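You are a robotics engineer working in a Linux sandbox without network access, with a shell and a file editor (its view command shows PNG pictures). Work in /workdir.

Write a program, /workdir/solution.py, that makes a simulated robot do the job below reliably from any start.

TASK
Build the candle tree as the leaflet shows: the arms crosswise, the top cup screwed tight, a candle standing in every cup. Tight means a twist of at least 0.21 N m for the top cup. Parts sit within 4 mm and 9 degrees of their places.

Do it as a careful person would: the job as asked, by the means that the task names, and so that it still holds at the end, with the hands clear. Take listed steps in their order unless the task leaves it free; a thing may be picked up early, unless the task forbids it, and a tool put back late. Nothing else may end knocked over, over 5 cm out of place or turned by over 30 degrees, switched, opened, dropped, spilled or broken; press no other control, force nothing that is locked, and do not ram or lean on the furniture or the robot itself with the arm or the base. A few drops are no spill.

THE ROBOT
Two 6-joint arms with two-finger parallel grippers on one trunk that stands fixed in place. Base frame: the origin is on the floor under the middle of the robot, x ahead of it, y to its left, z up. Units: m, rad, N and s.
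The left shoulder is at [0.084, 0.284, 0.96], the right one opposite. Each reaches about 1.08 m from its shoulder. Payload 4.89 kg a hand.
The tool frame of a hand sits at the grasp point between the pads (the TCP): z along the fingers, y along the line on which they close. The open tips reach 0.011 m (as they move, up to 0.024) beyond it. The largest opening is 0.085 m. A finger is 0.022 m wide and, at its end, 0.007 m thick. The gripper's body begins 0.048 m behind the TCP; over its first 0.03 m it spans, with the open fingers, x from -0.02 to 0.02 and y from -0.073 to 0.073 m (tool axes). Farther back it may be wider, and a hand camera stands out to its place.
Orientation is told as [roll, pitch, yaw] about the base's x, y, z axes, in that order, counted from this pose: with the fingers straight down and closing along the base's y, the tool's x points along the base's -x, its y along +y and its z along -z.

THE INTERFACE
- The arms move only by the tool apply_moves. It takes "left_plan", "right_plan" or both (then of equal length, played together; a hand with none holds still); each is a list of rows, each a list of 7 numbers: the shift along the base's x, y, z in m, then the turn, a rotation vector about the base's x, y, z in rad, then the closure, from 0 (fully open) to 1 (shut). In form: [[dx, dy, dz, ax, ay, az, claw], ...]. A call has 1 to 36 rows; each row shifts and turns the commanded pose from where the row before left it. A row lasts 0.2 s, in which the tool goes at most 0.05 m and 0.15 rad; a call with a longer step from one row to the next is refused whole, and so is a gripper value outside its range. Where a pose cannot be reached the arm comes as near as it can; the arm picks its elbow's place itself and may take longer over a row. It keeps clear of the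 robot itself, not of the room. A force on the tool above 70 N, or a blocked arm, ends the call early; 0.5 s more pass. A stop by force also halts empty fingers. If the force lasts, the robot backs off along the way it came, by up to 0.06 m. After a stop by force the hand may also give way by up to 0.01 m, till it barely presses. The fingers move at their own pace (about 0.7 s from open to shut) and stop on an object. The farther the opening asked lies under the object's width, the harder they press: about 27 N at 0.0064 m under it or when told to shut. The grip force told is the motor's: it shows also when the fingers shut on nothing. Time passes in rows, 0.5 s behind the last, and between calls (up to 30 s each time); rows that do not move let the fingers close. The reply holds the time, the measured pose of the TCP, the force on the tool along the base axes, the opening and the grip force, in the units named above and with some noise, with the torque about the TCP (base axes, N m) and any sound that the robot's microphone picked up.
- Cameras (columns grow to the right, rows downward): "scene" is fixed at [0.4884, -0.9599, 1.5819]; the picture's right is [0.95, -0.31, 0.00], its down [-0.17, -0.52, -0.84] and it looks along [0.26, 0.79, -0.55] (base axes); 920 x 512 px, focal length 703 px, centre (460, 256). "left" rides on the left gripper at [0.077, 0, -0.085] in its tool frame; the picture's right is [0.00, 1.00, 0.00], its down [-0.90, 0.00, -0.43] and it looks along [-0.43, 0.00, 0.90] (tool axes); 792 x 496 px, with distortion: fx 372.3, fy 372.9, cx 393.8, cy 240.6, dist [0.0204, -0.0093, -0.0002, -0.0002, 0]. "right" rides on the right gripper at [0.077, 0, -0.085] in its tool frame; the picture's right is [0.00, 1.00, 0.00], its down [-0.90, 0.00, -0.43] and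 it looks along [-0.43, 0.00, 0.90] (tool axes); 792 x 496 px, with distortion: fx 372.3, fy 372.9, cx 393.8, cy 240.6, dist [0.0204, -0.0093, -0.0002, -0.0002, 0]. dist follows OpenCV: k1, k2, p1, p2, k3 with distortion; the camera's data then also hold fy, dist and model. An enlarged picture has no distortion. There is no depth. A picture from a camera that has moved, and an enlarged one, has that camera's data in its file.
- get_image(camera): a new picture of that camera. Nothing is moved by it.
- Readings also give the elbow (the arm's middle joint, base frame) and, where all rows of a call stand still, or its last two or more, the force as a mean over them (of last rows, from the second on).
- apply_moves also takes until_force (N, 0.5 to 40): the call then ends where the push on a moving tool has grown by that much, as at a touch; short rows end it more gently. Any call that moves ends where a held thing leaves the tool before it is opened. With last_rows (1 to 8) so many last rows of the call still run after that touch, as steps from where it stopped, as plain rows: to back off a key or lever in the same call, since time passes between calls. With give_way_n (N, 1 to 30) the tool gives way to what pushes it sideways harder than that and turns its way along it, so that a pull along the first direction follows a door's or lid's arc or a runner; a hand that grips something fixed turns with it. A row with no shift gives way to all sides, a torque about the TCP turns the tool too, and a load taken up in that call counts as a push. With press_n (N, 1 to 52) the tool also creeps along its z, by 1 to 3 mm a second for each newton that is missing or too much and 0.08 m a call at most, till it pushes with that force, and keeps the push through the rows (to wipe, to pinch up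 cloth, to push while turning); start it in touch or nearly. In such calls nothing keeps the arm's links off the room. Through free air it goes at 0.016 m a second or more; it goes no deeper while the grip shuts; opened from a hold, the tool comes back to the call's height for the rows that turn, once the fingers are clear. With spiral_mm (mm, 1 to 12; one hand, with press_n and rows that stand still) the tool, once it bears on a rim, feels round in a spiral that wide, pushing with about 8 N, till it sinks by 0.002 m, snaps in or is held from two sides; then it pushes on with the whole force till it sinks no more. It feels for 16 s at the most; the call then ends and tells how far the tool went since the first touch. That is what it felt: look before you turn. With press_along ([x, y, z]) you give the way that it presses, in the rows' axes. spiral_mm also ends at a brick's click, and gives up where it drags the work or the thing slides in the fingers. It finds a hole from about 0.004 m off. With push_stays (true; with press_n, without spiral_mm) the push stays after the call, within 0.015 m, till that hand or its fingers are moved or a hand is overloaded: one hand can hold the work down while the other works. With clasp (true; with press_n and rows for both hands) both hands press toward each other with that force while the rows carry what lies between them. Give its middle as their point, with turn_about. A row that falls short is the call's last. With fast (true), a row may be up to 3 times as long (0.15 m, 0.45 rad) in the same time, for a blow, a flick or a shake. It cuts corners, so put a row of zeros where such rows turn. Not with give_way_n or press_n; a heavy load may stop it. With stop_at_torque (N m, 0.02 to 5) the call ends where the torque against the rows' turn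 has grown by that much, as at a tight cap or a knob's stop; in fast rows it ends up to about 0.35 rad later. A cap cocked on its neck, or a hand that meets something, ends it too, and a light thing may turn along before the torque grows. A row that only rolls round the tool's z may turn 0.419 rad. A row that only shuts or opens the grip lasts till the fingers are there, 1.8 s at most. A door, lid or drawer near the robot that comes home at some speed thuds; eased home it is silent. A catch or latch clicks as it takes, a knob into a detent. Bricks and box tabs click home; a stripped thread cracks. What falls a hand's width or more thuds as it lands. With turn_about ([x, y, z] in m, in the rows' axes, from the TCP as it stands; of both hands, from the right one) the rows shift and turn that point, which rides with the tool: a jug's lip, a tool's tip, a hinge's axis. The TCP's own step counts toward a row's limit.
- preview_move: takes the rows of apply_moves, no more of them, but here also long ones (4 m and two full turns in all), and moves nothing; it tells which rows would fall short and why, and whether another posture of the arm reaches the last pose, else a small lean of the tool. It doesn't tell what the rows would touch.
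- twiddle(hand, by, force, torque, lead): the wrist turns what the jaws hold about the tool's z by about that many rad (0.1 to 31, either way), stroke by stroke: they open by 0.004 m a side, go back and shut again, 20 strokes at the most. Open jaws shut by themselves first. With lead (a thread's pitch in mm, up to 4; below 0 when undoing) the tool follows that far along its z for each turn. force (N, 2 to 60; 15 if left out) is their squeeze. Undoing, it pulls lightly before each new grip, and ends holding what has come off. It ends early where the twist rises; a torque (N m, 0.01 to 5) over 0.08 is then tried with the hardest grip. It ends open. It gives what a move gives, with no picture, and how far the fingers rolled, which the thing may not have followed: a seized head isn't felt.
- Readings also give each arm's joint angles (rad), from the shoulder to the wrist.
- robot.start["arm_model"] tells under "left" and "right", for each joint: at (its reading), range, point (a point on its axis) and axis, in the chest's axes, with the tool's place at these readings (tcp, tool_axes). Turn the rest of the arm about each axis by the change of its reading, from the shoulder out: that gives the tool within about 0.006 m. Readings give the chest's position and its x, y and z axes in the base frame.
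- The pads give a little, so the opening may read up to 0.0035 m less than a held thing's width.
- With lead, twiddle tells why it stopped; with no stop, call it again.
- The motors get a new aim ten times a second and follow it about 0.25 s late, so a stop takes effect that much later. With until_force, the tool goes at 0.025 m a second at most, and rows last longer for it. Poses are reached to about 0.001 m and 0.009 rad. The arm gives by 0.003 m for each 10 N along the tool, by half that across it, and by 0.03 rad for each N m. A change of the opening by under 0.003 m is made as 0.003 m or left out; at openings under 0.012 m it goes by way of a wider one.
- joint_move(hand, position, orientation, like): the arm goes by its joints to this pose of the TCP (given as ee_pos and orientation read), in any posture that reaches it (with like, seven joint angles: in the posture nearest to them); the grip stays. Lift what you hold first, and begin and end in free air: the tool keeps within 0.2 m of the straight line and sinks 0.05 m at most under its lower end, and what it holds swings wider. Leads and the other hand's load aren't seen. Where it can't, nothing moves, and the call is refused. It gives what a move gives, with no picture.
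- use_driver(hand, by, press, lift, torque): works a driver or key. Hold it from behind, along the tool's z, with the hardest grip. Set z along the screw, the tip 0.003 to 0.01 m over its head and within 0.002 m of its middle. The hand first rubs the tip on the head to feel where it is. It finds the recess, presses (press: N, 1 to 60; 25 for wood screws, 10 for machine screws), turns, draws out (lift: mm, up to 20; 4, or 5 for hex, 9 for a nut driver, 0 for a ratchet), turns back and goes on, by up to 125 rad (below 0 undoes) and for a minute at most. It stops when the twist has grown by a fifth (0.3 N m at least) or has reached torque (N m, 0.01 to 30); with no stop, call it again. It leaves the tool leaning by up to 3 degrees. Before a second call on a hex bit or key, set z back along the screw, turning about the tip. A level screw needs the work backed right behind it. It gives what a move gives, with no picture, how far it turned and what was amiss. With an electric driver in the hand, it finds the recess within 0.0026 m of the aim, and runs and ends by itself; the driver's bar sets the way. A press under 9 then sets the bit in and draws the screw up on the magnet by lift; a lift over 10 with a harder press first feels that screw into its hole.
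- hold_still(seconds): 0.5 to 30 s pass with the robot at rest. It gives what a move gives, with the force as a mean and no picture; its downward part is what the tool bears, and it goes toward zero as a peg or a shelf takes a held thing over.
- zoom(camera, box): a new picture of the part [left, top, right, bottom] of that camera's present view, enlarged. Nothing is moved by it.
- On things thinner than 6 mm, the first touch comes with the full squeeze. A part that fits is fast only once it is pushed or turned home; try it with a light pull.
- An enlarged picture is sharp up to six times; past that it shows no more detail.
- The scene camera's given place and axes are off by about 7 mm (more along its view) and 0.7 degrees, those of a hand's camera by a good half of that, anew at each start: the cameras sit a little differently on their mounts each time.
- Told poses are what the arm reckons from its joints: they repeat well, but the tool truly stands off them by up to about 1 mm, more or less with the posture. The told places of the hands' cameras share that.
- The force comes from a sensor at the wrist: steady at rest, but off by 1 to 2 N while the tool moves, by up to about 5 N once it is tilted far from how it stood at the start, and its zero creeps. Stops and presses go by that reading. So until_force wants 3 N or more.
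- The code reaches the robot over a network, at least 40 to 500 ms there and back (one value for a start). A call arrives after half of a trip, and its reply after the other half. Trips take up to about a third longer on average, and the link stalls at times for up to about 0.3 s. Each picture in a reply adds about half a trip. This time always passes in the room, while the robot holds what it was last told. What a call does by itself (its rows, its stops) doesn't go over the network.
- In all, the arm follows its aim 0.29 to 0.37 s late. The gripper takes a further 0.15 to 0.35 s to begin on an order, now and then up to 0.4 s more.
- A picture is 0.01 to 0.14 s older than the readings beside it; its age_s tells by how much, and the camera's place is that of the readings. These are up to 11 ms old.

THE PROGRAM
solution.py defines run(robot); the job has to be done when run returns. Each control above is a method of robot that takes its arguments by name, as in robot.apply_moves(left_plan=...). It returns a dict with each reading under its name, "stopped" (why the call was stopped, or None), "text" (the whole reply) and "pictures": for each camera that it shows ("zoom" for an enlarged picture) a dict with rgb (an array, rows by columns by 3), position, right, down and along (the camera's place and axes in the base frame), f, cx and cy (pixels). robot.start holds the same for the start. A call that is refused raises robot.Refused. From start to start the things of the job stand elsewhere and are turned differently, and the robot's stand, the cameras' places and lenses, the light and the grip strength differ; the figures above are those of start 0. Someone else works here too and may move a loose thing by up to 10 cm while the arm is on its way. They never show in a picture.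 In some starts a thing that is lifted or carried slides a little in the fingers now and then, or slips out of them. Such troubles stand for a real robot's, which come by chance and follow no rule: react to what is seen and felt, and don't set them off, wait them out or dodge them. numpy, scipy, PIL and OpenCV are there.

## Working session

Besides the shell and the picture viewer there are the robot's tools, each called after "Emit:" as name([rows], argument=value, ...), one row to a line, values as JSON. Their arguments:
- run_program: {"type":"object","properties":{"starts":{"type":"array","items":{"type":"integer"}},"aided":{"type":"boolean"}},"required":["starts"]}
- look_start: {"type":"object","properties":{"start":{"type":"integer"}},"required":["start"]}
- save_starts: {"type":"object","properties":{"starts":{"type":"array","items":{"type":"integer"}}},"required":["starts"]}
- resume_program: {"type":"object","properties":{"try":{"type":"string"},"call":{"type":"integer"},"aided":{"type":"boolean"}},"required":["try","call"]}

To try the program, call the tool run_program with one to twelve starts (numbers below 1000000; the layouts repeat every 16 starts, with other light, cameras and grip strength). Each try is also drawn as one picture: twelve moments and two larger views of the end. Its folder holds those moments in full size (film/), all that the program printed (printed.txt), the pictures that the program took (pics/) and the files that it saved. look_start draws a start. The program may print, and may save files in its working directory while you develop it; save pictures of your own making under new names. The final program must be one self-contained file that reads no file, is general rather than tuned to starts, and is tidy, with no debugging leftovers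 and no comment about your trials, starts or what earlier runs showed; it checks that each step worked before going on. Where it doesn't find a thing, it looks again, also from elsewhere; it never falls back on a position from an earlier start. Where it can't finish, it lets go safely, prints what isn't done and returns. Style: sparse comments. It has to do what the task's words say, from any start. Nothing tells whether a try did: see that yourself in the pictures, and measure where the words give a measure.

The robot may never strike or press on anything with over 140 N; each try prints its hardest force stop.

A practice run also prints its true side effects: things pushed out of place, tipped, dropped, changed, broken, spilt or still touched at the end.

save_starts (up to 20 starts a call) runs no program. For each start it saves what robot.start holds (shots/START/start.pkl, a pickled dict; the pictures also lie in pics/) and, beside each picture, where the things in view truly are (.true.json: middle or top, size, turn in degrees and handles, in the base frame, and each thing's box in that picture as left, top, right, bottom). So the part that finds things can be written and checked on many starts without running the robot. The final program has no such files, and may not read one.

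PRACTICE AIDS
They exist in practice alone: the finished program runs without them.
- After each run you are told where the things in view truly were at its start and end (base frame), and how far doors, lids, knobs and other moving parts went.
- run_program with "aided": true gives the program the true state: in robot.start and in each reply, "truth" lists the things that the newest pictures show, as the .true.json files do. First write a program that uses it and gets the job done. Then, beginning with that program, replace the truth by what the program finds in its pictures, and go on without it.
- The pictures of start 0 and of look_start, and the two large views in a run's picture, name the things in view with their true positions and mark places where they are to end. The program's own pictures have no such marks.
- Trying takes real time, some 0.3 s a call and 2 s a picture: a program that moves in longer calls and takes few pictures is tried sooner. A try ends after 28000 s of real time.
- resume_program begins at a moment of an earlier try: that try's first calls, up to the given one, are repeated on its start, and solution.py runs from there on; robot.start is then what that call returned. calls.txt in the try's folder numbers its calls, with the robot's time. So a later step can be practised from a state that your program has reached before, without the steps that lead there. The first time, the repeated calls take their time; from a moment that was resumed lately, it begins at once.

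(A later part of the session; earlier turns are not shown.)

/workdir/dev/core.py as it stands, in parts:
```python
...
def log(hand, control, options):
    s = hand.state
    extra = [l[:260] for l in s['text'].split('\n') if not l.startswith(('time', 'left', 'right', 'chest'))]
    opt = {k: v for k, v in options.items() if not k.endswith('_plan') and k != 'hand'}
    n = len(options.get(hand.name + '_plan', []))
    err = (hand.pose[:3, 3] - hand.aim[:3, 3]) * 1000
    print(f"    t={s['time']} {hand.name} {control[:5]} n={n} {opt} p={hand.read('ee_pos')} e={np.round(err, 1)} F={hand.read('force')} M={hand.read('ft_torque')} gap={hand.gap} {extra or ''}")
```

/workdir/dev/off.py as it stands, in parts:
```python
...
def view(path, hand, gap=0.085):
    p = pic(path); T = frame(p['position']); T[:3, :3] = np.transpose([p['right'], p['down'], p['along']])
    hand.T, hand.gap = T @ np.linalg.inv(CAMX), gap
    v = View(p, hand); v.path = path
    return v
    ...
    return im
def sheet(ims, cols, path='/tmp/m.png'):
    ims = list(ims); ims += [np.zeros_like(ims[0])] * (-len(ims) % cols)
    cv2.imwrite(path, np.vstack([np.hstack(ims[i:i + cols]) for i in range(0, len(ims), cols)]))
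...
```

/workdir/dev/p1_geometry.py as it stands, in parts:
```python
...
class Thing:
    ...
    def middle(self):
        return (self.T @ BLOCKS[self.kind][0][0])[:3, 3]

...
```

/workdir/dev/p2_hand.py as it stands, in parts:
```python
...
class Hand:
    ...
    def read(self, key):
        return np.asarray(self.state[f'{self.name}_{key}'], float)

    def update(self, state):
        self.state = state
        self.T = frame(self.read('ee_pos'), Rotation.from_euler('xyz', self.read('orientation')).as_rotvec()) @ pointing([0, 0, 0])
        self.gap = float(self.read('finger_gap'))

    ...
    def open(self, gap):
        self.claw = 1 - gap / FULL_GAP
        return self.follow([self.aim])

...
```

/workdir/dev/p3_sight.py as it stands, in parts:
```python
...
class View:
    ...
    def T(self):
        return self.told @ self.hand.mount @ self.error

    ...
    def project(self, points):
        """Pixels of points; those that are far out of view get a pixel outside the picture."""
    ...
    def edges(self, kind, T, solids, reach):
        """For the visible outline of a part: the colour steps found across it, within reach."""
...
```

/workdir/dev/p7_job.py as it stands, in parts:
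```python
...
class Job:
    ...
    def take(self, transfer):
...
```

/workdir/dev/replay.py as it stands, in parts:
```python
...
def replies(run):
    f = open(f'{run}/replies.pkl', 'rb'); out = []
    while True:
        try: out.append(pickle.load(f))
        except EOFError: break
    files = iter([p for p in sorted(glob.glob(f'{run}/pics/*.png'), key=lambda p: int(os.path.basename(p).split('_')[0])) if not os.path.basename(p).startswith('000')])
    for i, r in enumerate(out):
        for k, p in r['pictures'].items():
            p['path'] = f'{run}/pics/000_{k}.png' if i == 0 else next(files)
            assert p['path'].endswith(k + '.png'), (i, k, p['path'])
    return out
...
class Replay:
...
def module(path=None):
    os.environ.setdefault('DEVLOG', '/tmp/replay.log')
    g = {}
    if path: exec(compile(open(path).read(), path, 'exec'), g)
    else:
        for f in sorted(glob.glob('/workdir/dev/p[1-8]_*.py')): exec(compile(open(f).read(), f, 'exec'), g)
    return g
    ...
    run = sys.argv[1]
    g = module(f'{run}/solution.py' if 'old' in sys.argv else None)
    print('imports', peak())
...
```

```bash
cd /workdir && python - <<'E'
import sys; sys.path.insert(0,'dev')
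from replay import *
np.set_printoptions(precision=4, suppress=True, linewidth=200)
R=replies('runs/014_start24')
print(R[138]['text'])
for i in range(131,150): print(i, R[i]['right_ee_pos'], R[i]['right_orientation'], R[i]['right_force'], R[i].get('right_mean force'), (R[i]['stopped'] or '')[130:400])
E
grep -A14 "take foot" runs/014_start*/log.txt | grep -v settled | cut -c1-200 | head -40
```

```text
time: 316.1
left_ee_pos: [0.4198, 0.4192, 1.0498]
left_orientation: [0.002, 0.0, -0.003]
left_force: [-0.5, 0.0, 0.0]
left_ft_torque: [0.02, -0.05, -0.02]
left_finger_gap: 0.0532
left_grip_force: 0.0
left_joint angles: [-0.377, -0.367, 0.0, 2.103, 1.737, 1.573, -0.38]
left_elbow: [-0.0791, 0.3569, 1.3573]
right_ee_pos: [0.8108, -0.0106, 0.9136]
right_orientation: [-0.003, -0.524, 1.119]
right_force: [0.3, 0.1, 0.3]
right_ft_torque: [-0.01, -0.13, -0.03]
right_finger_gap: 0.028
right_grip_force: 31.6
right_joint angles: [0.23, 0.787, 0.0, 1.236, 2.374, 1.175, -0.817]
right_elbow: [0.3512, -0.345, 1.26]
right joints allow a turn about the tool's z of: [3.84, -2.094]
chest position: [-0.0001, -0.0001, 0.96]
chest axes: [[1.0, 0.0, 0.0], [0.0, 1.0, 0.0], [0.0, 0.0, 1.0]]
stopped in row 4 (right hand): the force on the tool changed by as much as was asked; the commanded pose now lies on the row's line, as far along as the tool got
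131 [0.8119, -0.0115, 0.9403] [-0.01, -0.511, 1.12] [-0.4, -0.8, 0.3] [-0.37, -0.7, 0.14] 
132 [0.8114, -0.0111, 0.9398] [0.0, -0.511, 1.115] [-0.2, -0.2, 0.0] [-0.29, -0.18, 0.12] 
133 [0.8098, -0.0114, 0.9402] [0.0, -0.52, 1.115] [0.4, -0.2, -0.5] [0.2, -0.42, -0.24] 
134 [0.8107, -0.0107, 0.9278] [0.0, -0.52, 1.117] [0.3, 0.0, 0.4] None e, as far along as the tool got
135 [0.8105, -0.0106, 0.9261] [0.0, -0.52, 1.117] [0.3, 0.0, -0.6] None e, as far along as the tool got
136 [0.8106, -0.0107, 0.9212] [-0.002, -0.525, 1.117] [1.6, 2.0, -0.5] None e, as far along as the tool got
137 [0.8107, -0.0107, 0.9175] [-0.003, -0.522, 1.119] [-0.2, 0.1, -0.8] None e, as far along as the tool got
138 [0.8108, -0.0106, 0.9136] [-0.003, -0.524, 1.119] [0.3, 0.1, 0.3] None e, as far along as the tool got
139 [0.8108, -0.0106, 0.913] [-0.007, -0.527, 1.12] [1.5, 0.3, 0.5] None e, as far along as the tool got
140 [0.8113, -0.0109, 0.9155] [-0.005, -0.522, 1.171] [-0.1, 2.4, -0.4] None 
141 [0.812, -0.0108, 0.9127] [-0.007, -0.522, 1.171] [0.7, 2.0, 0.5] None e, as far along as the tool got
142 [0.8099, -0.0105, 0.9149] [-0.007, -0.524, 1.074] [2.6, 2.3, -0.7] None 
143 [0.8103, -0.0106, 0.9139] [-0.007, -0.526, 1.075] [1.5, 3.5, 0.9] None e, as far along as the tool got
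144 [0.8106, -0.0109, 0.9155] [-0.007, -0.524, 1.119] [-0.8, -0.7, -0.3] None 
145 [0.8114, -0.0101, 0.912] [-0.007, -0.524, 1.122] [1.3, 0.0, 0.3] None e, as far along as the tool got
146 [0.8112, -0.0102, 0.9121] [-0.01, -0.526, 1.122] [1.0, -0.3, 0.7] None e, as far along as the tool got
147 [0.8105, -0.011, 0.9145] [-0.003, -0.524, 1.119] [2.3, 2.9, 0.7] None 
148 [0.8108, -0.0109, 0.9128] [-0.003, -0.529, 1.12] [2.1, 2.2, 0.5] None e, as far along as the tool got
149 [0.81, -0.0127, 0.9449] [-0.004, -0.52, 1.12] [0.0, -0.3, -0.7] None 
runs/014_start18/log.txt:take foot left 0.046 tilt 15 0.028 [0.898 0.088 0.739] relay
runs/014_start18/log.txt-      #34 t=114.0 l apply n=1  p=[0.891 0.123 0.96 ] F=[ 0.4  0.  -0.2] M=[-0.01  0.06  0.  ] gap=0.0283 
runs/014_start18/log.txt-      #35 t=121.9 l apply n=34  p=[0.896 0.087 0.916] F=[ 0.1  0.1 -0.2] M=[0.   0.02 0.02] gap=0.0283 
runs/014_start18/log.txt-      #36 get_image left wall 312 cpu 55
runs/014_start18/log.txt-  loose foot 0.77 [0.573 0.752 0.072] -0.0 [err [ 1.3  0.7 -0.8] yaw -0.0 lean 0.0 true 0]
runs/014_start18/log.txt-      #37 t=124.4 l apply n=4  p=[0.897 0.089 0.916] F=[-0.1  0.  -0.5] M=[ 0.01 -0.01  0.02] gap=0.0283 
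runs/014_start18/log.txt-      #38 t=126.3 l apply n=4  p=[0.897 0.088 0.917] F=[ 0.   0.1 -0.4] M=[-0.02  0.    0.01] gap=0.0283 
runs/014_start18/log.txt-      #39 t=128.1 l apply n=4  p=[0.898 0.088 0.916] F=[-0.2 -0.1 -0.6] M=[ 0.01 -0.04  0.  ] gap=0.0283 
runs/014_start18/log.txt-      #40 t=131.4 l apply n=11 {'until_force': 6} p=[0.897 0.088 0.867] F=[-0.1 -0.3 -0.1] M=[0.04 0.   0.01] gap=0.0283 
runs/014_start18/log.txt-      #41 get_image left wall 320 cpu 55
runs/014_start18/log.txt-  loose foot 0.79 [-0.17   0.205 -0.011] 0.0 [err [ 1.1  0.9 -0.8] yaw -0.0 lean 0.0 true 0]
runs/014_start18/log.txt-      #42 t=133.7 l apply n=1  p=[0.897 0.088 0.867] F=[-1.4  2.2 -0.2] M=[0.04 0.06 0.  ] gap=0.0081 
runs/014_start18/log.txt-      #43 t=135.8 l apply n=5  p=[0.897 0.088 0.901] F=[  0.2  -0.2 -10.9] M=[0.04 0.04 0.  ] gap=0.0081 
--
runs/014_start23/log.txt:take foot left 0.05 tilt 0 0.028 [0.888 0.131 0.741] relay
runs/014_start23/log.txt-      #34 t=101.6 l apply n=1  p=[0.899 0.158 0.961] F=[ 0.  -0.3 -0.2] M=[0.04 0.01 0.01] gap=0.0279 
runs/014_start23/log.txt-      #35 t=107.4 l apply n=25  p=[0.888 0.132 0.92 ] F=[ 0.1 -0.3  0. ] M=[0.03 0.02 0.02] gap=0.0279 
runs/014_start23/log.txt-      #36 get_image left wall 285 cpu 50
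runs/014_start23/log.txt-  loose foot 0.73 [-0.097 -0.076 -0.048] 0.0 [err [0.2 0.3 1.4] yaw 0.0 lean 0.0 true 0]
runs/014_start23/log.txt-      #37 t=109.2 l apply n=4  p=[0.888 0.131 0.92 ] F=[ 0.2 -0.5  0. ] M=[0.05 0.04 0.01] gap=0.0279 
runs/014_start23/log.txt-      #38 t=110.8 l apply n=4  p=[0.888 0.132 0.919] F=[ 0.2 -0.6  0. ] M=[0.07 0.04 0.01] gap=0.0279 
runs/014_start23/log.txt-      #39 t=112.3 l apply n=4  p=[0.888 0.131 0.919] F=[ 0.1  0.1 -0.3] M=[-0.02  0.03  0.01] gap=0.0279 
runs/014_start23/log.txt-      #40 t=115.3 l apply n=11 {'until_force': 6} p=[0.889 0.131 0.869] F=[ 0.1 -0.3 -0.5] M=[0.04 0.03 0.02] gap=0.0279 
runs/014_start23/log.txt-      #41 get_image left wall 292 cpu 51
runs/014_start23/log.txt-  loose foot 0.75 [0.091 0.207 0.029] 0.0 [err [0.3 0.5 1.4] yaw 0.0 lean 0.0 true 0]
runs/014_start23/log.txt-      #42 t=117.1 l apply n=4  p=[0.889 0.132 0.869] F=[-0.5 -0.2 -0.5] M=[ 0.02 -0.05  0.  ] gap=0.0279 
runs/014_start23/log.txt-      #43 t=118.4 l apply n=1  p=[0.889 0.131 0.869] F=[-0.3 -1.2 -0.4] M=[0.   0.03 0.  ] gap=0.0082 
--
runs/014_start24/log.txt:take foot left 0.047 tilt 15 0.028 [ 0.866 -0.029  0.739] relay
runs/014_start24/log.txt-      #34 t=111.4 l apply n=1  p=[0.864 0.005 0.96 ] F=[-0.4 -0.2 -0.6] M=[ 0.02 -0.06  0.01] gap=0.0283 
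runs/014_start24/log.txt-      #35 t=117.4 l apply n=25  p=[ 0.864 -0.029  0.916] F=[-0.6  0.3 -1. ] M=[-0.05 -0.12 -0.02] gap=0.0283 
runs/014_start24/log.txt-      #36 get_image left wall 291 cpu 50
runs/014_start24/log.txt-  loose foot 0.77 [ 0.299 -0.038  0.251] 0.0 [err [ 0.2 -0.5  0.1] yaw 0.0 lean 0.0 true 0]
runs/014_start24/log.txt-      #37 t=119.9 l apply n=4  p=[ 0.865 -0.029  0.917] F=[-0.5 -0.1 -0.6] M=[ 0.  -0.1  0. ] gap=0.0283 
runs/014_start24/log.txt-      #38 t=121.6 l apply n=4  p=[ 0.865 -0.029  0.918] F=[-0.2 -0.1 -1.5] M=[-0.02 -0.08 -0.01] gap=0.0283 
runs/014_start24/log.txt-      #39 t=123.5 l apply n=4  p=[ 0.865 -0.029  0.918] F=[-0.2  0.2 -0.8] M=[-0.05 -0.06 -0.02] gap=0.0283 
runs/014_start24/log.txt-      #40 t=126.9 l apply n=12 {'until_force': 6} p=[ 0.865 -0.029  0.867] F=[-1.1 -0.5 -0.3] M=[ 0.06 -0.15  0.03] gap=0.0283 
runs/014_start24/log.txt-      #41 get_image left wall 299 cpu 50
runs/014_start24/log.txt-  loose foot 0.78 [-0.408  0.181 -0.297] -0.0 [err [-0.2 -0.3 -0.2] yaw 0.0 lean 0.0 true 0]
runs/014_start24/log.txt-      #42 t=129.3 l apply n=1  p=[ 0.866 -0.029  0.867] F=[ 1.1  2.7 -1.3] M=[-0.05 -0.1   0.  ] gap=0.0081 
```

```bash
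cd /workdir && cat > dev/stats.py <<'E'
import re, sys, glob, numpy as np
np.set_printoptions(precision=1, suppress=True, linewidth=200)
for f in sorted(glob.glob(f'runs/{sys.argv[1]}_start*/log.txt')):
    L = open(f).read().split('\n'); out = []; held = None; gaps = []
    for i, l in enumerate(L):
        if l.startswith('take'): take = l.split(); kind = ' '.join(take[1:take.index('tilt') - 2]); tilt = take[take.index('tilt') + 1]; hand = take[take.index('tilt') - 2][0]; n = 0; firsts = []
        m = re.search(r'\[err \[(.*?)\].*lean (\S+) true (\d+)', l)
        if l.startswith('  held'): firsts.append(l.split('[')[1].split(']')[0].split())
        if l.startswith('  held') and m: held = np.array(m[1].split(), float); ln = m[2], m[3]
        if l.startswith('  base') and m:
            rel = held - np.array(m[1].split(), float)
            k = 0
            for q in L[i + 1:]:
                if q.startswith('  lower'): k += 1
                elif not q.startswith('      '): break
            out.append(f"{kind[:3]}{hand}{tilt}:{rel[0]:+.1f},{rel[1]:+.1f}" + (f"x{k}" if k > 1 else '') + (f" L{ln[0]}/{ln[1]}" if float(ln[0]) > 1.5 or int(ln[1]) > 1 else ''))
    print(f.split('/')[1], ' | '.join(out))
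E
python dev/stats.py 014; grep -h -B1 -A1 "gap=0.03[01]" runs/014_start19/log.txt | grep -o "n=[0-9]* \|gap=.*" | paste - - | uniq -c | head -30
```

```text
014_start16 
014_start17 beal42:+0.1,+0.4x3 | lonl30:+0.7,+1.6x9 | beal30:-0.6,-0.4 | medl12:+0.1,-0.2 | beal0:-1.0,-0.1 | shol0:+0.2,+0.5 | topl0:-0.2,+0.2 | canl0:+0.0,-0.4 | canr0:-1.1,+0.6 | canl12:+0.6,-0.7 | canr24:+0.7,+0.5 | canl24:+2.1,+0.2x3 | canr24:+1.2,+0.8x2 | canl30:+1.5,-0.2
014_start18 beal42:+0.0,+0.3x4 | lonl30:+1.7,-1.2x12 | lonl30:+0.4,-1.0x8 | beal36:-0.9,+0.7 | medl12:-0.2,-0.3 | beal0:-1.1,-0.3 | shol0:-0.4,+0.0 | topl0:-0.6,-0.3 | canr24:+0.0,+1.0x5 L1.7/1 | canl0:+0.3,-0.1 | canl24:+0.9,+0.3 | canr12:-0.4,-0.4 | canl24:+1.6,-0.2 | canr30:+0.7,+1.1x7 | canr30:+0.4,+0.5x7 | canr30:+0.7,+1.2x4 | canl30:+1.2,+0.3x2
014_start19 beal42:-0.6,+0.7 | lonl30:+0.7,+1.1x10 | beal36:+3.0,-0.2x6 L5.9/1 | beal36:+2.0,-0.2x7 L1.9/7 | beal36:+1.5,-0.7x6 L0.9/9 | bear30:-1.4,-0.6x9 | bear30:-1.4,+0.4x12 L4.4/6 | bear30:-1.0,+0.0x7 | medl12:+0.5,+0.8 | beal12:-1.5,+0.7x5 | shol0:-0.2,+0.9 | topl0:-0.5,+0.0 | canl0:+0.1,+0.3 | canr0:-0.8,+0.5 | canr12:+0.8,-0.4 | canr0:+0.8,-0.4 | canr24:+0.3,+0.4 | canr0:-1.0,-0.1 | canr12:+0.8,+0.2
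014_start20 beal42:-0.4,+0.4x12 | lonr30:+2.0,+0.4x9 | bear36:-0.1,-0.4x5 | medl12:-0.1,-0.9 | beal12:-1.0,+0.5 | shol0:-0.6,+0.0 | topl0:-1.0,-0.5x2 | canl12:+1.3,-0.8 | canr0:+0.5,-0.1 | canr12:+0.7,+0.9 | canr24:+0.5,+1.0 | canl30:+0.8,-0.2 | canr12:-0.1,-0.5 | canr24:+0.5,+0.3
014_start21 
014_start22 
014_start23 beal42:-0.1,+0.5x2 L2.2/0 | lonl30:+0.6,-1.0 | bear36:-0.5,-0.9x2 | medl12:+0.0,-0.2 | beal0:-1.1,-0.5 | shol0:-0.3,+0.6 | topl0:-0.6,-1.0 | canl12:+0.9,+0.3x2 | canl24:+0.9,-0.6 | canl30:+1.9,+0.4x3 | canr24:+0.6,+0.7 | canl30:+1.4,+0.2 | canr30:+1.0,+0.7 | canl42:+0.2,-0.3
014_start24 beal42:-1.5,+0.4x6 L2.0/0 | beal42:-1.7,+1.0x8 L1.9/3 | beal42:-1.7,+0.6x5 | lonr30:+0.3,+2.0x11 | lonr30:+0.3,+1.7x8 | lonr30:+1.2,+2.3x9 | lonr30:+0.8,+1.0x6 | lonr30:+1.2,+1.0x9 | beal36:+0.5,+0.5 | medl12:+0.6,-0.7 | beal0:-0.1,+0.5x4 | shol0:+1.0,-0.2 | topr0:-0.4,-0.4 | canl12:+0.4,+0.9 | canr0:-1.7,+0.0 L1.7/0 | canr12:-0.7,+0.8 | canr0:-1.9,+0.4 | canr24:+0.8,+0.8 | canr0:+0.3,-0.2 | canr12:+0.4,+1.0x2
014_start26 beal42:-0.4,-0.4 | lonr30:+0.5,+1.0x6 | beal30:-1.6,+0.4x4 | medl22:+0.1,+0.2 | beal24:-1.0,+0.6x4 | shor30:+0.3,+0.1
014_start28 beal42:-0.7,+0.6 | lonl30:-0.2,+0.0 | beal36:+0.0,-0.1x2 | medl12:+0.1,+0.2 | beal24:-0.6,+0.7 | shol0:+0.6,+0.3 | topl0:+0.3,-0.2 | canl12:+0.1,-0.4x2 | canr0:-0.8,-1.0 L1.7/0 | canl24:+1.1,-1.1 | canr12:-0.8,-0.5 | canl30:+1.1,+0.1x2 | canr24:-0.6,+0.2x3 | canr30:+1.4,+0.5x3
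014_start29 
      1 n=4 	gap=0.032 
      1 n=36 	gap=0.0312 
      1 n=14 	gap=0.0312 ["stopped in row 14 (left hand): the force on the tool changed by as much as was asked; the commanded pose now lies on the row's line, as far along as the tool got"]
      1 n=4 	gap=0.052 
      1 n=1 	gap=0.0317 
      1 n=5 	gap=0.0307 
      1 n=19 	gap=0.0307 
      1 n=6 	gap=0.0307 
      1 n=5 	gap=0.0307 
      2 n=4 	gap=0.0307 
      1 n=36 	gap=0.0307 ["stopped in row 17 (left hand): the force on the tool changed by as much as was asked; the commanded pose now lies on the row's line, as far along as the tool got"]
      1 n=22 	gap=0.0307 ["stopped in row 3 (left hand): the force on the tool changed by as much as was asked; the commanded pose now lies on the row's line, as far along as the tool got"]
      1 n=2 	gap=0.0307 
      1 n=22 	gap=0.0307 ["stopped in row 3 (left hand): the force on the tool changed by as much as was asked; the commanded pose now lies on the row's line, as far along as the tool got"]
      1 n=2 	gap=0.0307 
      1 n=22 	gap=0.0307 ["stopped in row 3 (left hand): the force on the tool changed by as much as was asked; the commanded pose now lies on the row's line, as far along as the tool got"]
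      1 n=2 	gap=0.0307 
      1 n=23 	gap=0.0307 ["stopped in row 4 (left hand): the force on the tool changed by as much as was asked; the commanded pose now lies on the row's line, as far along as the tool got"]
      1 n=2 	gap=0.0307 
      1 n=23 	gap=0.0307 ["stopped in row 4 (left hand): the force on the tool changed by as much as was asked; the commanded pose now lies on the row's line, as far along as the tool got"]
      3 n=6 	gap=0.0307 
      1 n=4 	gap=0.0307 
      1 n=36 	gap=0.0307 ["stopped in row 16 (left hand): the force on the tool changed by as much as was asked; the commanded pose now lies on the row's line, as far along as the tool got"]
      1 n=23 	gap=0.0307 ["stopped in row 3 (left hand): the force on the tool changed by as much as was asked; the commanded pose now lies on the row's line, as far along as the tool got"]
      1 n=2 	gap=0.0307 
      1 n=24 	gap=0.0307 ["stopped in row 3 (left hand): the force on the tool changed by as much as was asked; the commanded pose now lies on the row's line, as far along as the tool got"]
      1 n=2 	gap=0.0307 
      1 n=24 	gap=0.0307 ["stopped in row 3 (left hand): the force on the tool changed by as much as was asked; the commanded pose now lies on the row's line, as far along as the tool got"]
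      1 n=2 	gap=0.0307 
      1 n=24 	gap=0.0307 ["stopped in row 3 (left hand): the force on the tool changed by as much as was asked; the commanded pose now lies on the row's line, as far along as the tool got"]
```

```bash
cd /workdir && cp solution.py /tmp/solution_014.py && cat > solution.py <<'E'
import numpy as np
np.set_printoptions(precision=4, suppress=True, linewidth=250)
def run(robot):
    h = 'right' if robot.start['right_finger_gap'] < 0.034 else 'left'
    def go(rows, **o):
        r = robot.apply_moves(**{h + '_plan': [[*x, 0, 0, 0, 1.0] for x in rows]}, **o)
        print(r['time'], o, np.array(r[h + '_ee_pos']), r[h + '_orientation'], r[h + '_force'], r[h + '_ft_torque'], [l[:260] for l in r['text'].split('\n') if not l.startswith(('time', 'left', 'right', 'chest'))])
        return r
    def truth():
        r = robot.get_image(camera=h)
        print([(t['name'], t['centre'], t['yaw'], t['tilt']) for t in r['truth'] if any(k in t['name'] for k in ('foot', 'long', 'bead'))])
    p0 = np.array(robot.start[h + '_ee_pos']); print(p0, robot.start[h + '_orientation']); truth()
    depth = 0.112 if h == 'right' else 0.098
    for o in (dict(give_way_n=2, until_force=9), dict(until_force=10), dict(give_way_n=1, until_force=6)):
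        r = go([[0, 0, -depth / 36]] * 36, **o)
        truth()
        r = go([[0, 0, 0]] * 3)
        p = np.array(r[h + '_ee_pos'])
        r = go([[0, 0, (p0[2] - p[2]) / 20]] * 20)
        p = np.array(r[h + '_ee_pos'])
        r = go([(p0 - p).tolist()] + [[0, 0, 0]] * 3)
        truth()
E
```

```text
(no output)
```

Emit:
resume_program(try="014_start24", call=133, aided=true)

```text
start 24: the program ran to its end; ended at 346 s after 19 calls; force stops 0; side effects: tree long is still touched; picture: runs/015_start24/film.png
truly, at the start (base frame, m): candle tree foot middle [0.866, -0.029, 0.822], turned -26.0 degrees; birch bead middle [0.956, 0.175, 0.754], turned -138.0 degrees; long arm middle [0.67, 0.227, 0.753], turned 86.0 degrees; birch bead middle [0.937, 0.38, 0.754], turned -77.0 degrees; medium arm middle [0.708, 0.495, 0.753], turned -117.0 degrees; birch bead middle [0.867, 0.183, 0.754], turned 163.0 degrees; short arm middle [0.853, 0.375, 0.753], turned -95.0 degrees; beeswax candle middle [0.802, -0.136, 0.788], turned -90.0 degrees; beeswax candle middle [0.802, -0.192, 0.788], turned -90.0 degrees; beeswax candle middle [0.802, -0.248, 0.788], turned -90.0 degrees; beeswax candle middle [0.802, -0.304, 0.788], turned -90.0 degrees; beeswax candle middle [0.858, -0.164, 0.788], turned -90.0 degrees; beeswax candle middle [0.858, -0.22, 0.788], turned -90.0 degrees; beeswax candle middle [0.858, -0.276, 0.788], turned -90.0 degrees; top cup middle [0.649, -0.023, 0.757], turned 23.0 degrees
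truly, at the end (base frame, m): candle tree foot middle [0.816, -0.003, 0.822], turned -26.0 degrees; birch bead middle [0.956, 0.175, 0.754], turned -138.0 degrees; long arm middle [0.813, -0.005, 0.927], turned 64.0 degrees; birch bead middle [0.937, 0.38, 0.754], turned -77.0 degrees; medium arm middle [0.708, 0.495, 0.753], turned -117.0 degrees; birch bead middle [0.817, -0.003, 0.786], turned 134.0 degrees; short arm middle [0.853, 0.375, 0.753], turned -95.0 degrees; beeswax candle middle [0.802, -0.136, 0.788], turned -90.0 degrees; beeswax candle middle [0.802, -0.192, 0.788], turned -90.0 degrees; beeswax candle middle [0.802, -0.248, 0.788], turned -90.0 degrees; beeswax candle middle [0.802, -0.304, 0.788], turned -90.0 degrees; beeswax candle middle [0.858, -0.164, 0.788], turned -90.0 degrees; beeswax candle middle [0.858, -0.22, 0.788], turned -90.0 degrees; beeswax candle middle [0.858, -0.276, 0.788], turned -90.0 degrees; top cup middle [0.649, -0.023, 0.757], turned 23.0 degrees; leaflet middle [1.114, 0.071, 0.873], turned -95.0 degrees
 -0.529, 1.119] [-0.2, -0.3, 0.0] [-0.03, -0.06, -0.01] []
[('candle tree foot', [0.816, -0.003, 0.822], -26.0, 0), ('birch bead', [0.956, 0.175, 0.754], -138.0, 0), ('long arm', [0.813, -0.005, 0.928], 64.0, 0), ('birch bead', [0.937, 0.38, 0.754], -77.0, 0), ('birch bead', [0.817, -0.003, 0.786], 134.0, 0)]
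324.1 {'until_force': 10} [ 0.8112 -0.0108  0.9105] [-0.005, -0.534, 1.119] [2.9, 1.3, -0.9] [-0.05, -0.21, -0.08] ["stopped in row 13 (right hand): the force on the tool changed by as much as was asked; the commanded pose now lies on the row's line, as far along as the tool got"]
[('candle tree foot', [0.816, -0.003, 0.823], -26.0, 0), ('birch bead', [0.956, 0.175, 0.754], -138.0, 0), ('long arm', [0.815, -0.004, 0.898], 64.0, 1), ('birch bead', [0.937, 0.38, 0.754], -77.0, 0), ('birch bead', [0.816, -0.003, 0.786], 134.0, 0)]
326.3 {} [ 0.8108 -0.0109  0.9107] [-0.007, -0.529, 1.118] [3.3, 1.8, 0.2] [-0.01, -0.21, -0.08] []
331.3 {} [ 0.8097 -0.0119  0.941 ] [-0.005, -0.527, 1.119] [-0.4, -0.2, 0.0] [-0.04, -0.1, -0.05] []
333.1 {} [ 0.8102 -0.0111  0.9409] [-0.005, -0.527, 1.119] [-0.2, -0.6, -0.4] [0.03, -0.09, -0.02] []
[('candle tree foot', [0.816, -0.003, 0.822], -26.0, 0), ('birch bead', [0.956, 0.175, 0.754], -138.0, 0), ('long arm', [0.814, -0.004, 0.928], 64.0, 0), ('birch bead', [0.937, 0.38, 0.754], -77.0, 0), ('birch bead', [0.817, -0.003, 0.786], 134.0, 0)]
336.9 {'give_way_n': 1, 'until_force': 6} [ 0.8108 -0.0109  0.9127] [-0.01, -0.532, 1.121] [-0.4, -0.7, 0.0] [0.03, -0.08, -0.02] ["stopped in row 12 (right hand): the force on the tool changed by as much as was asked; the commanded pose now lies on the row's line, as far along as the tool got"]
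[('candle tree foot', [0.816, -0.003, 0.822], -26.0, 0), ('birch bead', [0.956, 0.175, 0.754], -138.0, 0), ('long arm', [0.815, -0.004, 0.899], 64.0, 1), ('birch bead', [0.937, 0.38, 0.754], -77.0, 0), ('birch bead', [0.817, -0.003, 0.786], 134.0, 0)]
339.0 {} [ 0.811  -0.0108  0.912 ] [-0.01, -0.532, 1.121] [0.1, -0.6, -0.1] [0.0, -0.07, -0.01] []
343.9 {} [ 0.8114 -0.0106  0.9404] [-0.01, -0.532, 1.121] [-0.7, -0.5, 0.4] [-0.05, -0.12, -0.05] []
345.8 {} [ 0.8096 -0.0117  0.9401] [-0.01, -0.532, 1.121] [-0.4, -0.7, 0.2] [0.0, -0.09, -0.02] []
[('candle tree foot', [0.816, -0.003, 0.822], -26.0, 0), ('birch bead', [0.956, 0.175, 0.754], -138.0, 0), ('long arm', [0.813, -0.005, 0.927], 64.0, 1), ('birch bead', [0.937, 0.38, 0.754], -77.0, 0), ('birch bead', [0.817, -0.003, 0.786], 134.0, 0)]
```

Emit:
resume_program(try="014_start19", call=111, aided=true)

```text
start 19: the program ran to its end; ended at 317 s after 19 calls; force stops 0; side effects: tree bead1 is still touched; picture: runs/016_start19/film.png
truly, at the start (base frame, m): candle tree foot middle [0.792, 0.063, 0.822], turned 72.0 degrees; birch bead middle [1.004, 0.548, 0.754], turned 158.0 degrees; long arm middle [0.897, 0.216, 0.753], turned -174.0 degrees; birch bead middle [1.046, 0.312, 0.754], turned -139.0 degrees; medium arm middle [0.673, 0.346, 0.753], turned 81.0 degrees; birch bead middle [0.982, 0.318, 0.754], turned -120.0 degrees; short arm middle [0.812, 0.327, 0.753], turned -4.0 degrees; beeswax candle middle [0.802, -0.136, 0.788], turned -90.0 degrees; beeswax candle middle [0.802, -0.192, 0.788], turned -90.0 degrees; beeswax candle middle [0.802, -0.248, 0.788], turned -90.0 degrees; beeswax candle middle [0.802, -0.304, 0.788], turned -90.0 degrees; beeswax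 candle middle [0.858, -0.164, 0.788], turned -90.0 degrees; beeswax candle middle [0.858, -0.22, 0.788], turned -90.0 degrees; beeswax candle middle [0.858, -0.276, 0.788], turned -90.0 degrees; top cup middle [0.66, -0.137, 0.757], turned -42.0 degrees
truly, at the end (base frame, m): candle tree foot middle [0.792, 0.063, 0.822], turned 72.0 degrees; birch bead middle [1.004, 0.548, 0.754], turned 158.0 degrees; long arm middle [0.792, 0.063, 0.813], turned -108.0 degrees; birch bead middle [0.79, 0.063, 0.929], turned -161.0 degrees; medium arm middle [0.673, 0.346, 0.753], turned 81.0 degrees; birch bead middle [0.791, 0.063, 0.786], turned -161.0 degrees; short arm middle [0.812, 0.327, 0.753], turned -4.0 degrees; beeswax candle middle [0.802, -0.136, 0.788], turned -90.0 degrees; beeswax candle middle [0.802, -0.192, 0.788], turned -90.0 degrees; beeswax candle middle [0.802, -0.248, 0.788], turned -90.0 degrees; beeswax candle middle [0.802, -0.304, 0.788], turned -90.0 degrees; beeswax candle middle [0.858, -0.164, 0.788], turned -90.0 degrees; beeswax candle middle [0.858, -0.22, 0.788], turned -90.0 degrees; beeswax candle middle [0.858, -0.276, 0.788], turned -90.0 degrees; top cup middle [0.66, -0.137, 0.757], turned -42.0 degrees; leaflet middle [1.168, 0.048, 0.873], turned -91.0 degrees
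6 0.0668 0.94  ] [0.009, -0.738, -0.318] [-2.2, 1.7, 0.9] [-0.12, -0.09, -0.05] []
[('candle tree foot', [0.792, 0.063, 0.822], 72.0, 0), ('birch bead', [1.004, 0.548, 0.754], 158.0, 0), ('long arm', [0.792, 0.063, 0.813], -108.0, 0), ('birch bead', [0.791, 0.064, 0.929], -161.0, 7), ('birch bead', [0.791, 0.063, 0.786], -161.0, 0)]
294.2 {'until_force': 10} [0.7852 0.0661 0.8959] [0.007, -0.738, -0.318] [-2.2, 1.1, 2.2] [-0.14, -0.12, -0.03] ["stopped in row 20 (left hand): the force on the tool changed by as much as was asked; the commanded pose now lies on the row's line, as far along as the tool got"]
[('candle tree foot', [0.792, 0.063, 0.822], 72.0, 0), ('birch bead', [1.004, 0.548, 0.754], 158.0, 0), ('long arm', [0.792, 0.063, 0.813], -108.0, 0), ('birch bead', [0.791, 0.063, 0.885], -161.0, 7), ('birch bead', [0.791, 0.063, 0.786], -161.0, 0)]
296.2 {} [0.7852 0.0661 0.8959] [0.007, -0.738, -0.318] [-0.9, -0.4, 1.1] [-0.16, -0.14, -0.04] []
301.2 {} [0.7847 0.0664 0.9396] [0.009, -0.738, -0.318] [-3.1, 2.0, 0.4] [-0.18, -0.22, -0.06] []
303.0 {} [0.7839 0.0657 0.9407] [0.009, -0.738, -0.318] [-2.5, 1.9, 0.4] [-0.16, -0.16, -0.07] []
[('candle tree foot', [0.792, 0.063, 0.822], 72.0, 0), ('birch bead', [1.004, 0.548, 0.754], 158.0, 0), ('long arm', [0.792, 0.063, 0.813], -108.0, 0), ('birch bead', [0.79, 0.063, 0.93], -161.0, 7), ('birch bead', [0.791, 0.063, 0.786], -161.0, 0)]
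307.8 {'give_way_n': 1, 'until_force': 6} [0.7851 0.0659 0.8961] [0.007, -0.738, -0.318] [-1.8, 1.5, 2.8] [-0.13, -0.13, -0.01] ["stopped in row 19 (left hand): the force on the tool changed by as much as was asked; the commanded pose now lies on the row's line, as far along as the tool got"]
[('candle tree foot', [0.792, 0.063, 0.822], 72.0, 0), ('birch bead', [1.004, 0.548, 0.754], 158.0, 0), ('long arm', [0.792, 0.063, 0.813], -108.0, 0), ('birch bead', [0.791, 0.063, 0.885], -161.0, 7), ('birch bead', [0.791, 0.063, 0.786], -161.0, 0)]
309.8 {} [0.7852 0.0659 0.8961] [0.009, -0.737, -0.318] [-2.5, 1.6, 0.7] [-0.1, -0.09, -0.01] []
314.8 {} [0.7852 0.066  0.9402] [0.009, -0.738, -0.318] [-3.0, 2.0, 0.6] [-0.17, -0.19, -0.06] []
316.6 {} [0.7843 0.0662 0.94  ] [0.009, -0.738, -0.318] [-2.6, 1.9, 0.5] [-0.17, -0.17, -0.08] []
[('candle tree foot', [0.792, 0.063, 0.822], 72.0, 0), ('birch bead', [1.004, 0.548, 0.754], 158.0, 0), ('long arm', [0.792, 0.063, 0.813], -108.0, 0), ('birch bead', [0.79, 0.063, 0.929], -161.0, 7), ('birch bead', [0.791, 0.063, 0.786], -161.0, 0)]
```

```bash
cd /workdir && cut -c1-330 runs/015_start24/printed.txt | head -9; echo; cut -c1-330 runs/016_start19/printed.txt | head -9; ls runs/015_start24/pics runs/016_start19/pics
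```

```text
[ 0.8099 -0.0113  0.9402] [0.0, -0.52, 1.116]
[('candle tree foot', [0.816, -0.003, 0.822], -26.0, 0), ('birch bead', [0.956, 0.175, 0.754], -138.0, 0), ('long arm', [0.813, -0.004, 0.928], 64.0, 0), ('birch bead', [0.937, 0.38, 0.754], -77.0, 0), ('birch bead', [0.817, -0.003, 0.786], 134.0, 0)]
311.2 {'give_way_n': 2, 'until_force': 9} [ 0.8121 -0.0103  0.9105] [-0.007, -0.529, 1.119] [3.0, 0.5, -0.3] [0.0, -0.17, -0.03] ["stopped in row 12 (right hand): the force on the tool changed by as much as was asked; the commanded pose now lies on the row's line, as far along as the tool got"]
[('candle tree foot', [0.816, -0.003, 0.822], -26.0, 0), ('birch bead', [0.956, 0.175, 0.754], -138.0, 0), ('long arm', [0.816, -0.003, 0.898], 64.0, 0), ('birch bead', [0.937, 0.38, 0.754], -77.0, 0), ('birch bead', [0.817, -0.003, 0.786], 134.0, 0)]
313.4 {} [ 0.8121 -0.0103  0.9106] [-0.007, -0.529, 1.119] [2.6, 0.4, -0.6] [0.01, -0.15, -0.02] []
318.3 {} [ 0.8117 -0.01    0.9419] [-0.005, -0.529, 1.119] [0.2, -0.1, 0.1] [-0.07, -0.02, -0.01] []
320.1 {} [ 0.8098 -0.0116  0.9404] [-0.007, -0.529, 1.119] [-0.2, -0.3, 0.0] [-0.03, -0.06, -0.01] []
[('candle tree foot', [0.816, -0.003, 0.822], -26.0, 0), ('birch bead', [0.956, 0.175, 0.754], -138.0, 0), ('long arm', [0.813, -0.005, 0.928], 64.0, 0), ('birch bead', [0.937, 0.38, 0.754], -77.0, 0), ('birch bead', [0.817, -0.003, 0.786], 134.0, 0)]
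324.1 {'until_force': 10} [ 0.8112 -0.0108  0.9105] [-0.005, -0.534, 1.119] [2.9, 1.3, -0.9] [-0.05, -0.21, -0.08] ["stopped in row 13 (right hand): the force on the tool changed by as much as was asked; the commanded pose now lies on the row's line, as far along as the tool got"]

[0.7845 0.0662 0.9402] [0.01, -0.731, -0.32]
[('candle tree foot', [0.792, 0.063, 0.822], 72.0, 0), ('birch bead', [1.004, 0.548, 0.754], 158.0, 0), ('long arm', [0.792, 0.063, 0.813], -108.0, 0), ('birch bead', [0.79, 0.063, 0.929], -161.0, 7), ('birch bead', [0.791, 0.063, 0.786], -161.0, 0)]
280.2 {'give_way_n': 2, 'until_force': 9} [0.7853 0.0658 0.8958] [0.007, -0.737, -0.316] [-1.3, 1.6, 3.0] [-0.18, -0.06, -0.04] ["stopped in row 20 (left hand): the force on the tool changed by as much as was asked; the commanded pose now lies on the row's line, as far along as the tool got"]
[('candle tree foot', [0.792, 0.063, 0.822], 72.0, 0), ('birch bead', [1.004, 0.548, 0.754], 158.0, 0), ('long arm', [0.792, 0.063, 0.813], -108.0, 0), ('birch bead', [0.791, 0.063, 0.885], -161.0, 7), ('birch bead', [0.791, 0.063, 0.786], -161.0, 0)]
282.2 {} [0.7853 0.0658 0.8958] [0.007, -0.737, -0.318] [-2.3, 1.9, 0.9] [-0.16, -0.05, -0.06] []
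287.2 {} [0.7853 0.0659 0.9399] [0.009, -0.738, -0.318] [-2.4, 1.6, 1.0] [-0.12, -0.09, -0.05] []
289.0 {} [0.7846 0.0668 0.94  ] [0.009, -0.738, -0.318] [-2.2, 1.7, 0.9] [-0.12, -0.09, -0.05] []
[('candle tree foot', [0.792, 0.063, 0.822], 72.0, 0), ('birch bead', [1.004, 0.548, 0.754], 158.0, 0), ('long arm', [0.792, 0.063, 0.813], -108.0, 0), ('birch bead', [0.791, 0.064, 0.929], -161.0, 7), ('birch bead', [0.791, 0.063, 0.786], -161.0, 0)]
294.2 {'until_force': 10} [0.7852 0.0661 0.8959] [0.007, -0.738, -0.318] [-2.2, 1.1, 2.2] [-0.14, -0.12, -0.03] ["stopped in row 20 (left hand): the force on the tool changed by as much as was asked; the commanded pose now lies on the row's line, as far along as the tool got"]
runs/015_start24/pics:
163_right.json
163_right.png
166_right.json
166_right.png
170_right.json
170_right.png
173_right.json
173_right.png
177_right.json
177_right.png
179_right.json
179_right.png
184_right.json
184_right.png

runs/016_start19/pics:
139_left.json
139_left.png
141_left.json
141_left.png
146_left.json
146_left.png
148_left.json
148_left.png
153_left.json
153_left.png
155_left.json
155_left.png
160_left.json
160_left.png
```

```bash
cd /workdir && python - <<'E'
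import sys; sys.path.insert(0,'dev')
from replay import *
R=replies('runs/014_start19')
ims=[]
for i in (101,106,108,124,126):
    p=R[i]['pictures']['left']; im=cv2.imread(p['path'])
    print(i,p['path'],[(t['centre'],t['tilt']) for t in R[i]['truth'] if 'bead' in t['name']])
    ims.append(cv2.resize(im[40:300,260:540],None,fx=2,fy=2,interpolation=cv2.INTER_CUBIC))
im=cv2.imread('runs/016_start19/pics/139_left.png'); ims.append(cv2.resize(im[40:300,260:540],None,fx=2,fy=2,interpolation=cv2.INTER_CUBIC))
cv2.imwrite('/tmp/m.png',np.vstack([np.hstack(ims[:3]),np.hstack(ims[3:])]))
E
```

```text
101 runs/014_start19/pics/126_left.png [([1.004, 0.548, 0.754], 0), ([1.046, 0.312, 0.754], 0), ([0.791, 0.063, 0.786], 0)]
106 runs/014_start19/pics/132_left.png [([1.004, 0.548, 0.754], 0), ([0.8, 0.096, 0.937], 1), ([0.791, 0.063, 0.786], 0)]
108 runs/014_start19/pics/134_left.png [([1.004, 0.548, 0.754], 0), ([0.79, 0.063, 0.932], 1), ([0.791, 0.063, 0.786], 0)]
124 runs/014_start19/pics/152_left.png [([1.004, 0.548, 0.754], 0), ([0.799, 0.096, 0.936], 7), ([0.791, 0.063, 0.786], 0)]
126 runs/014_start19/pics/154_left.png [([1.004, 0.548, 0.754], 0), ([0.79, 0.063, 0.933], 7), ([0.791, 0.063, 0.786], 0)]
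```

View /tmp/m.png

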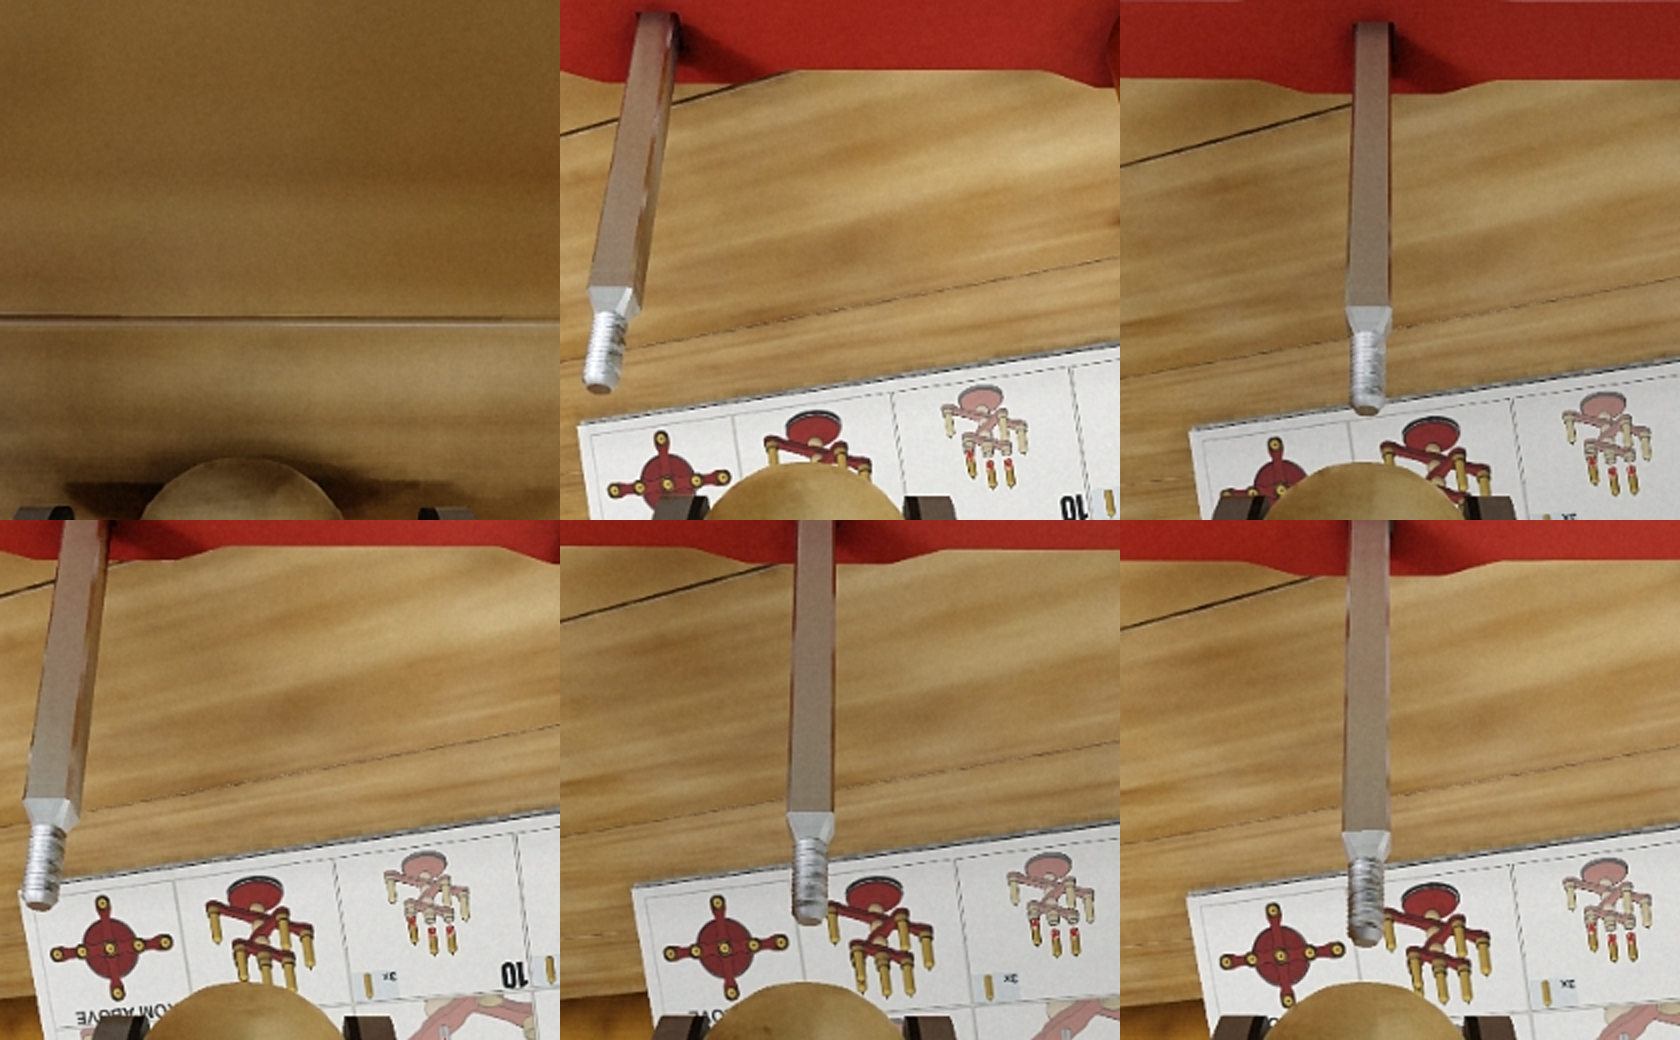

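```bash
cd /workdir && cat > /tmp/t1.py <<'E'
import sys; sys.path.insert(0,'/workdir/dev')
from replay import *
run, picks = sys.argv[1], [int(a) for a in sys.argv[2:]]
g = module(f'{run}/solution.py'); globals().update({k: v for k, v in g.items() if not k.startswith('__') and k != 'run'})
rob = Replay(run, max(picks)); ims = []
old = Job.sight_held
def hook(self, hand, view):
    old(self, hand, view)
    if rob.n in picks:
        t = hand.held; out = 500
        c = view.project(t.middle[None])[0]; r = 0.026 * view.focal[0] / ((t.middle - view.eye) @ view.T[:3, 2]); sc = out / (2 * r)
        M = np.array([[sc, 0, out / 2 - sc * c[0]], [0, sc, out / 2 - sc * c[1]]])
        im = cv2.warpAffine(np.clip(view.rgb * 1.3, 0, 255).astype(np.uint8)[..., ::-1], M, (out, out), flags=cv2.INTER_CUBIC); raw = im.copy()
        e = view.edges(t.kind, t.T, [], 0.001)
        for u in view.project(e[0]) * sc + M[:, 2]: cv2.circle(im, tuple(np.round(u * 8).astype(int)), 12, (0, 255, 0), -1, cv2.LINE_AA, 3)
        ims.append(np.vstack([raw, im]))
Job.sight_held = hook
try: g['run'](rob)
except End: pass
cv2.imwrite('/tmp/m.png', np.hstack(ims))
E
grep -B3 "held bead" runs/014_start19/log.txt | grep -o "#[0-9]* get_image" | head -3; python /tmp/t1.py runs/014_start19 106 108 124
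```

```text
#48 get_image
#50 get_image
#106 get_image
```

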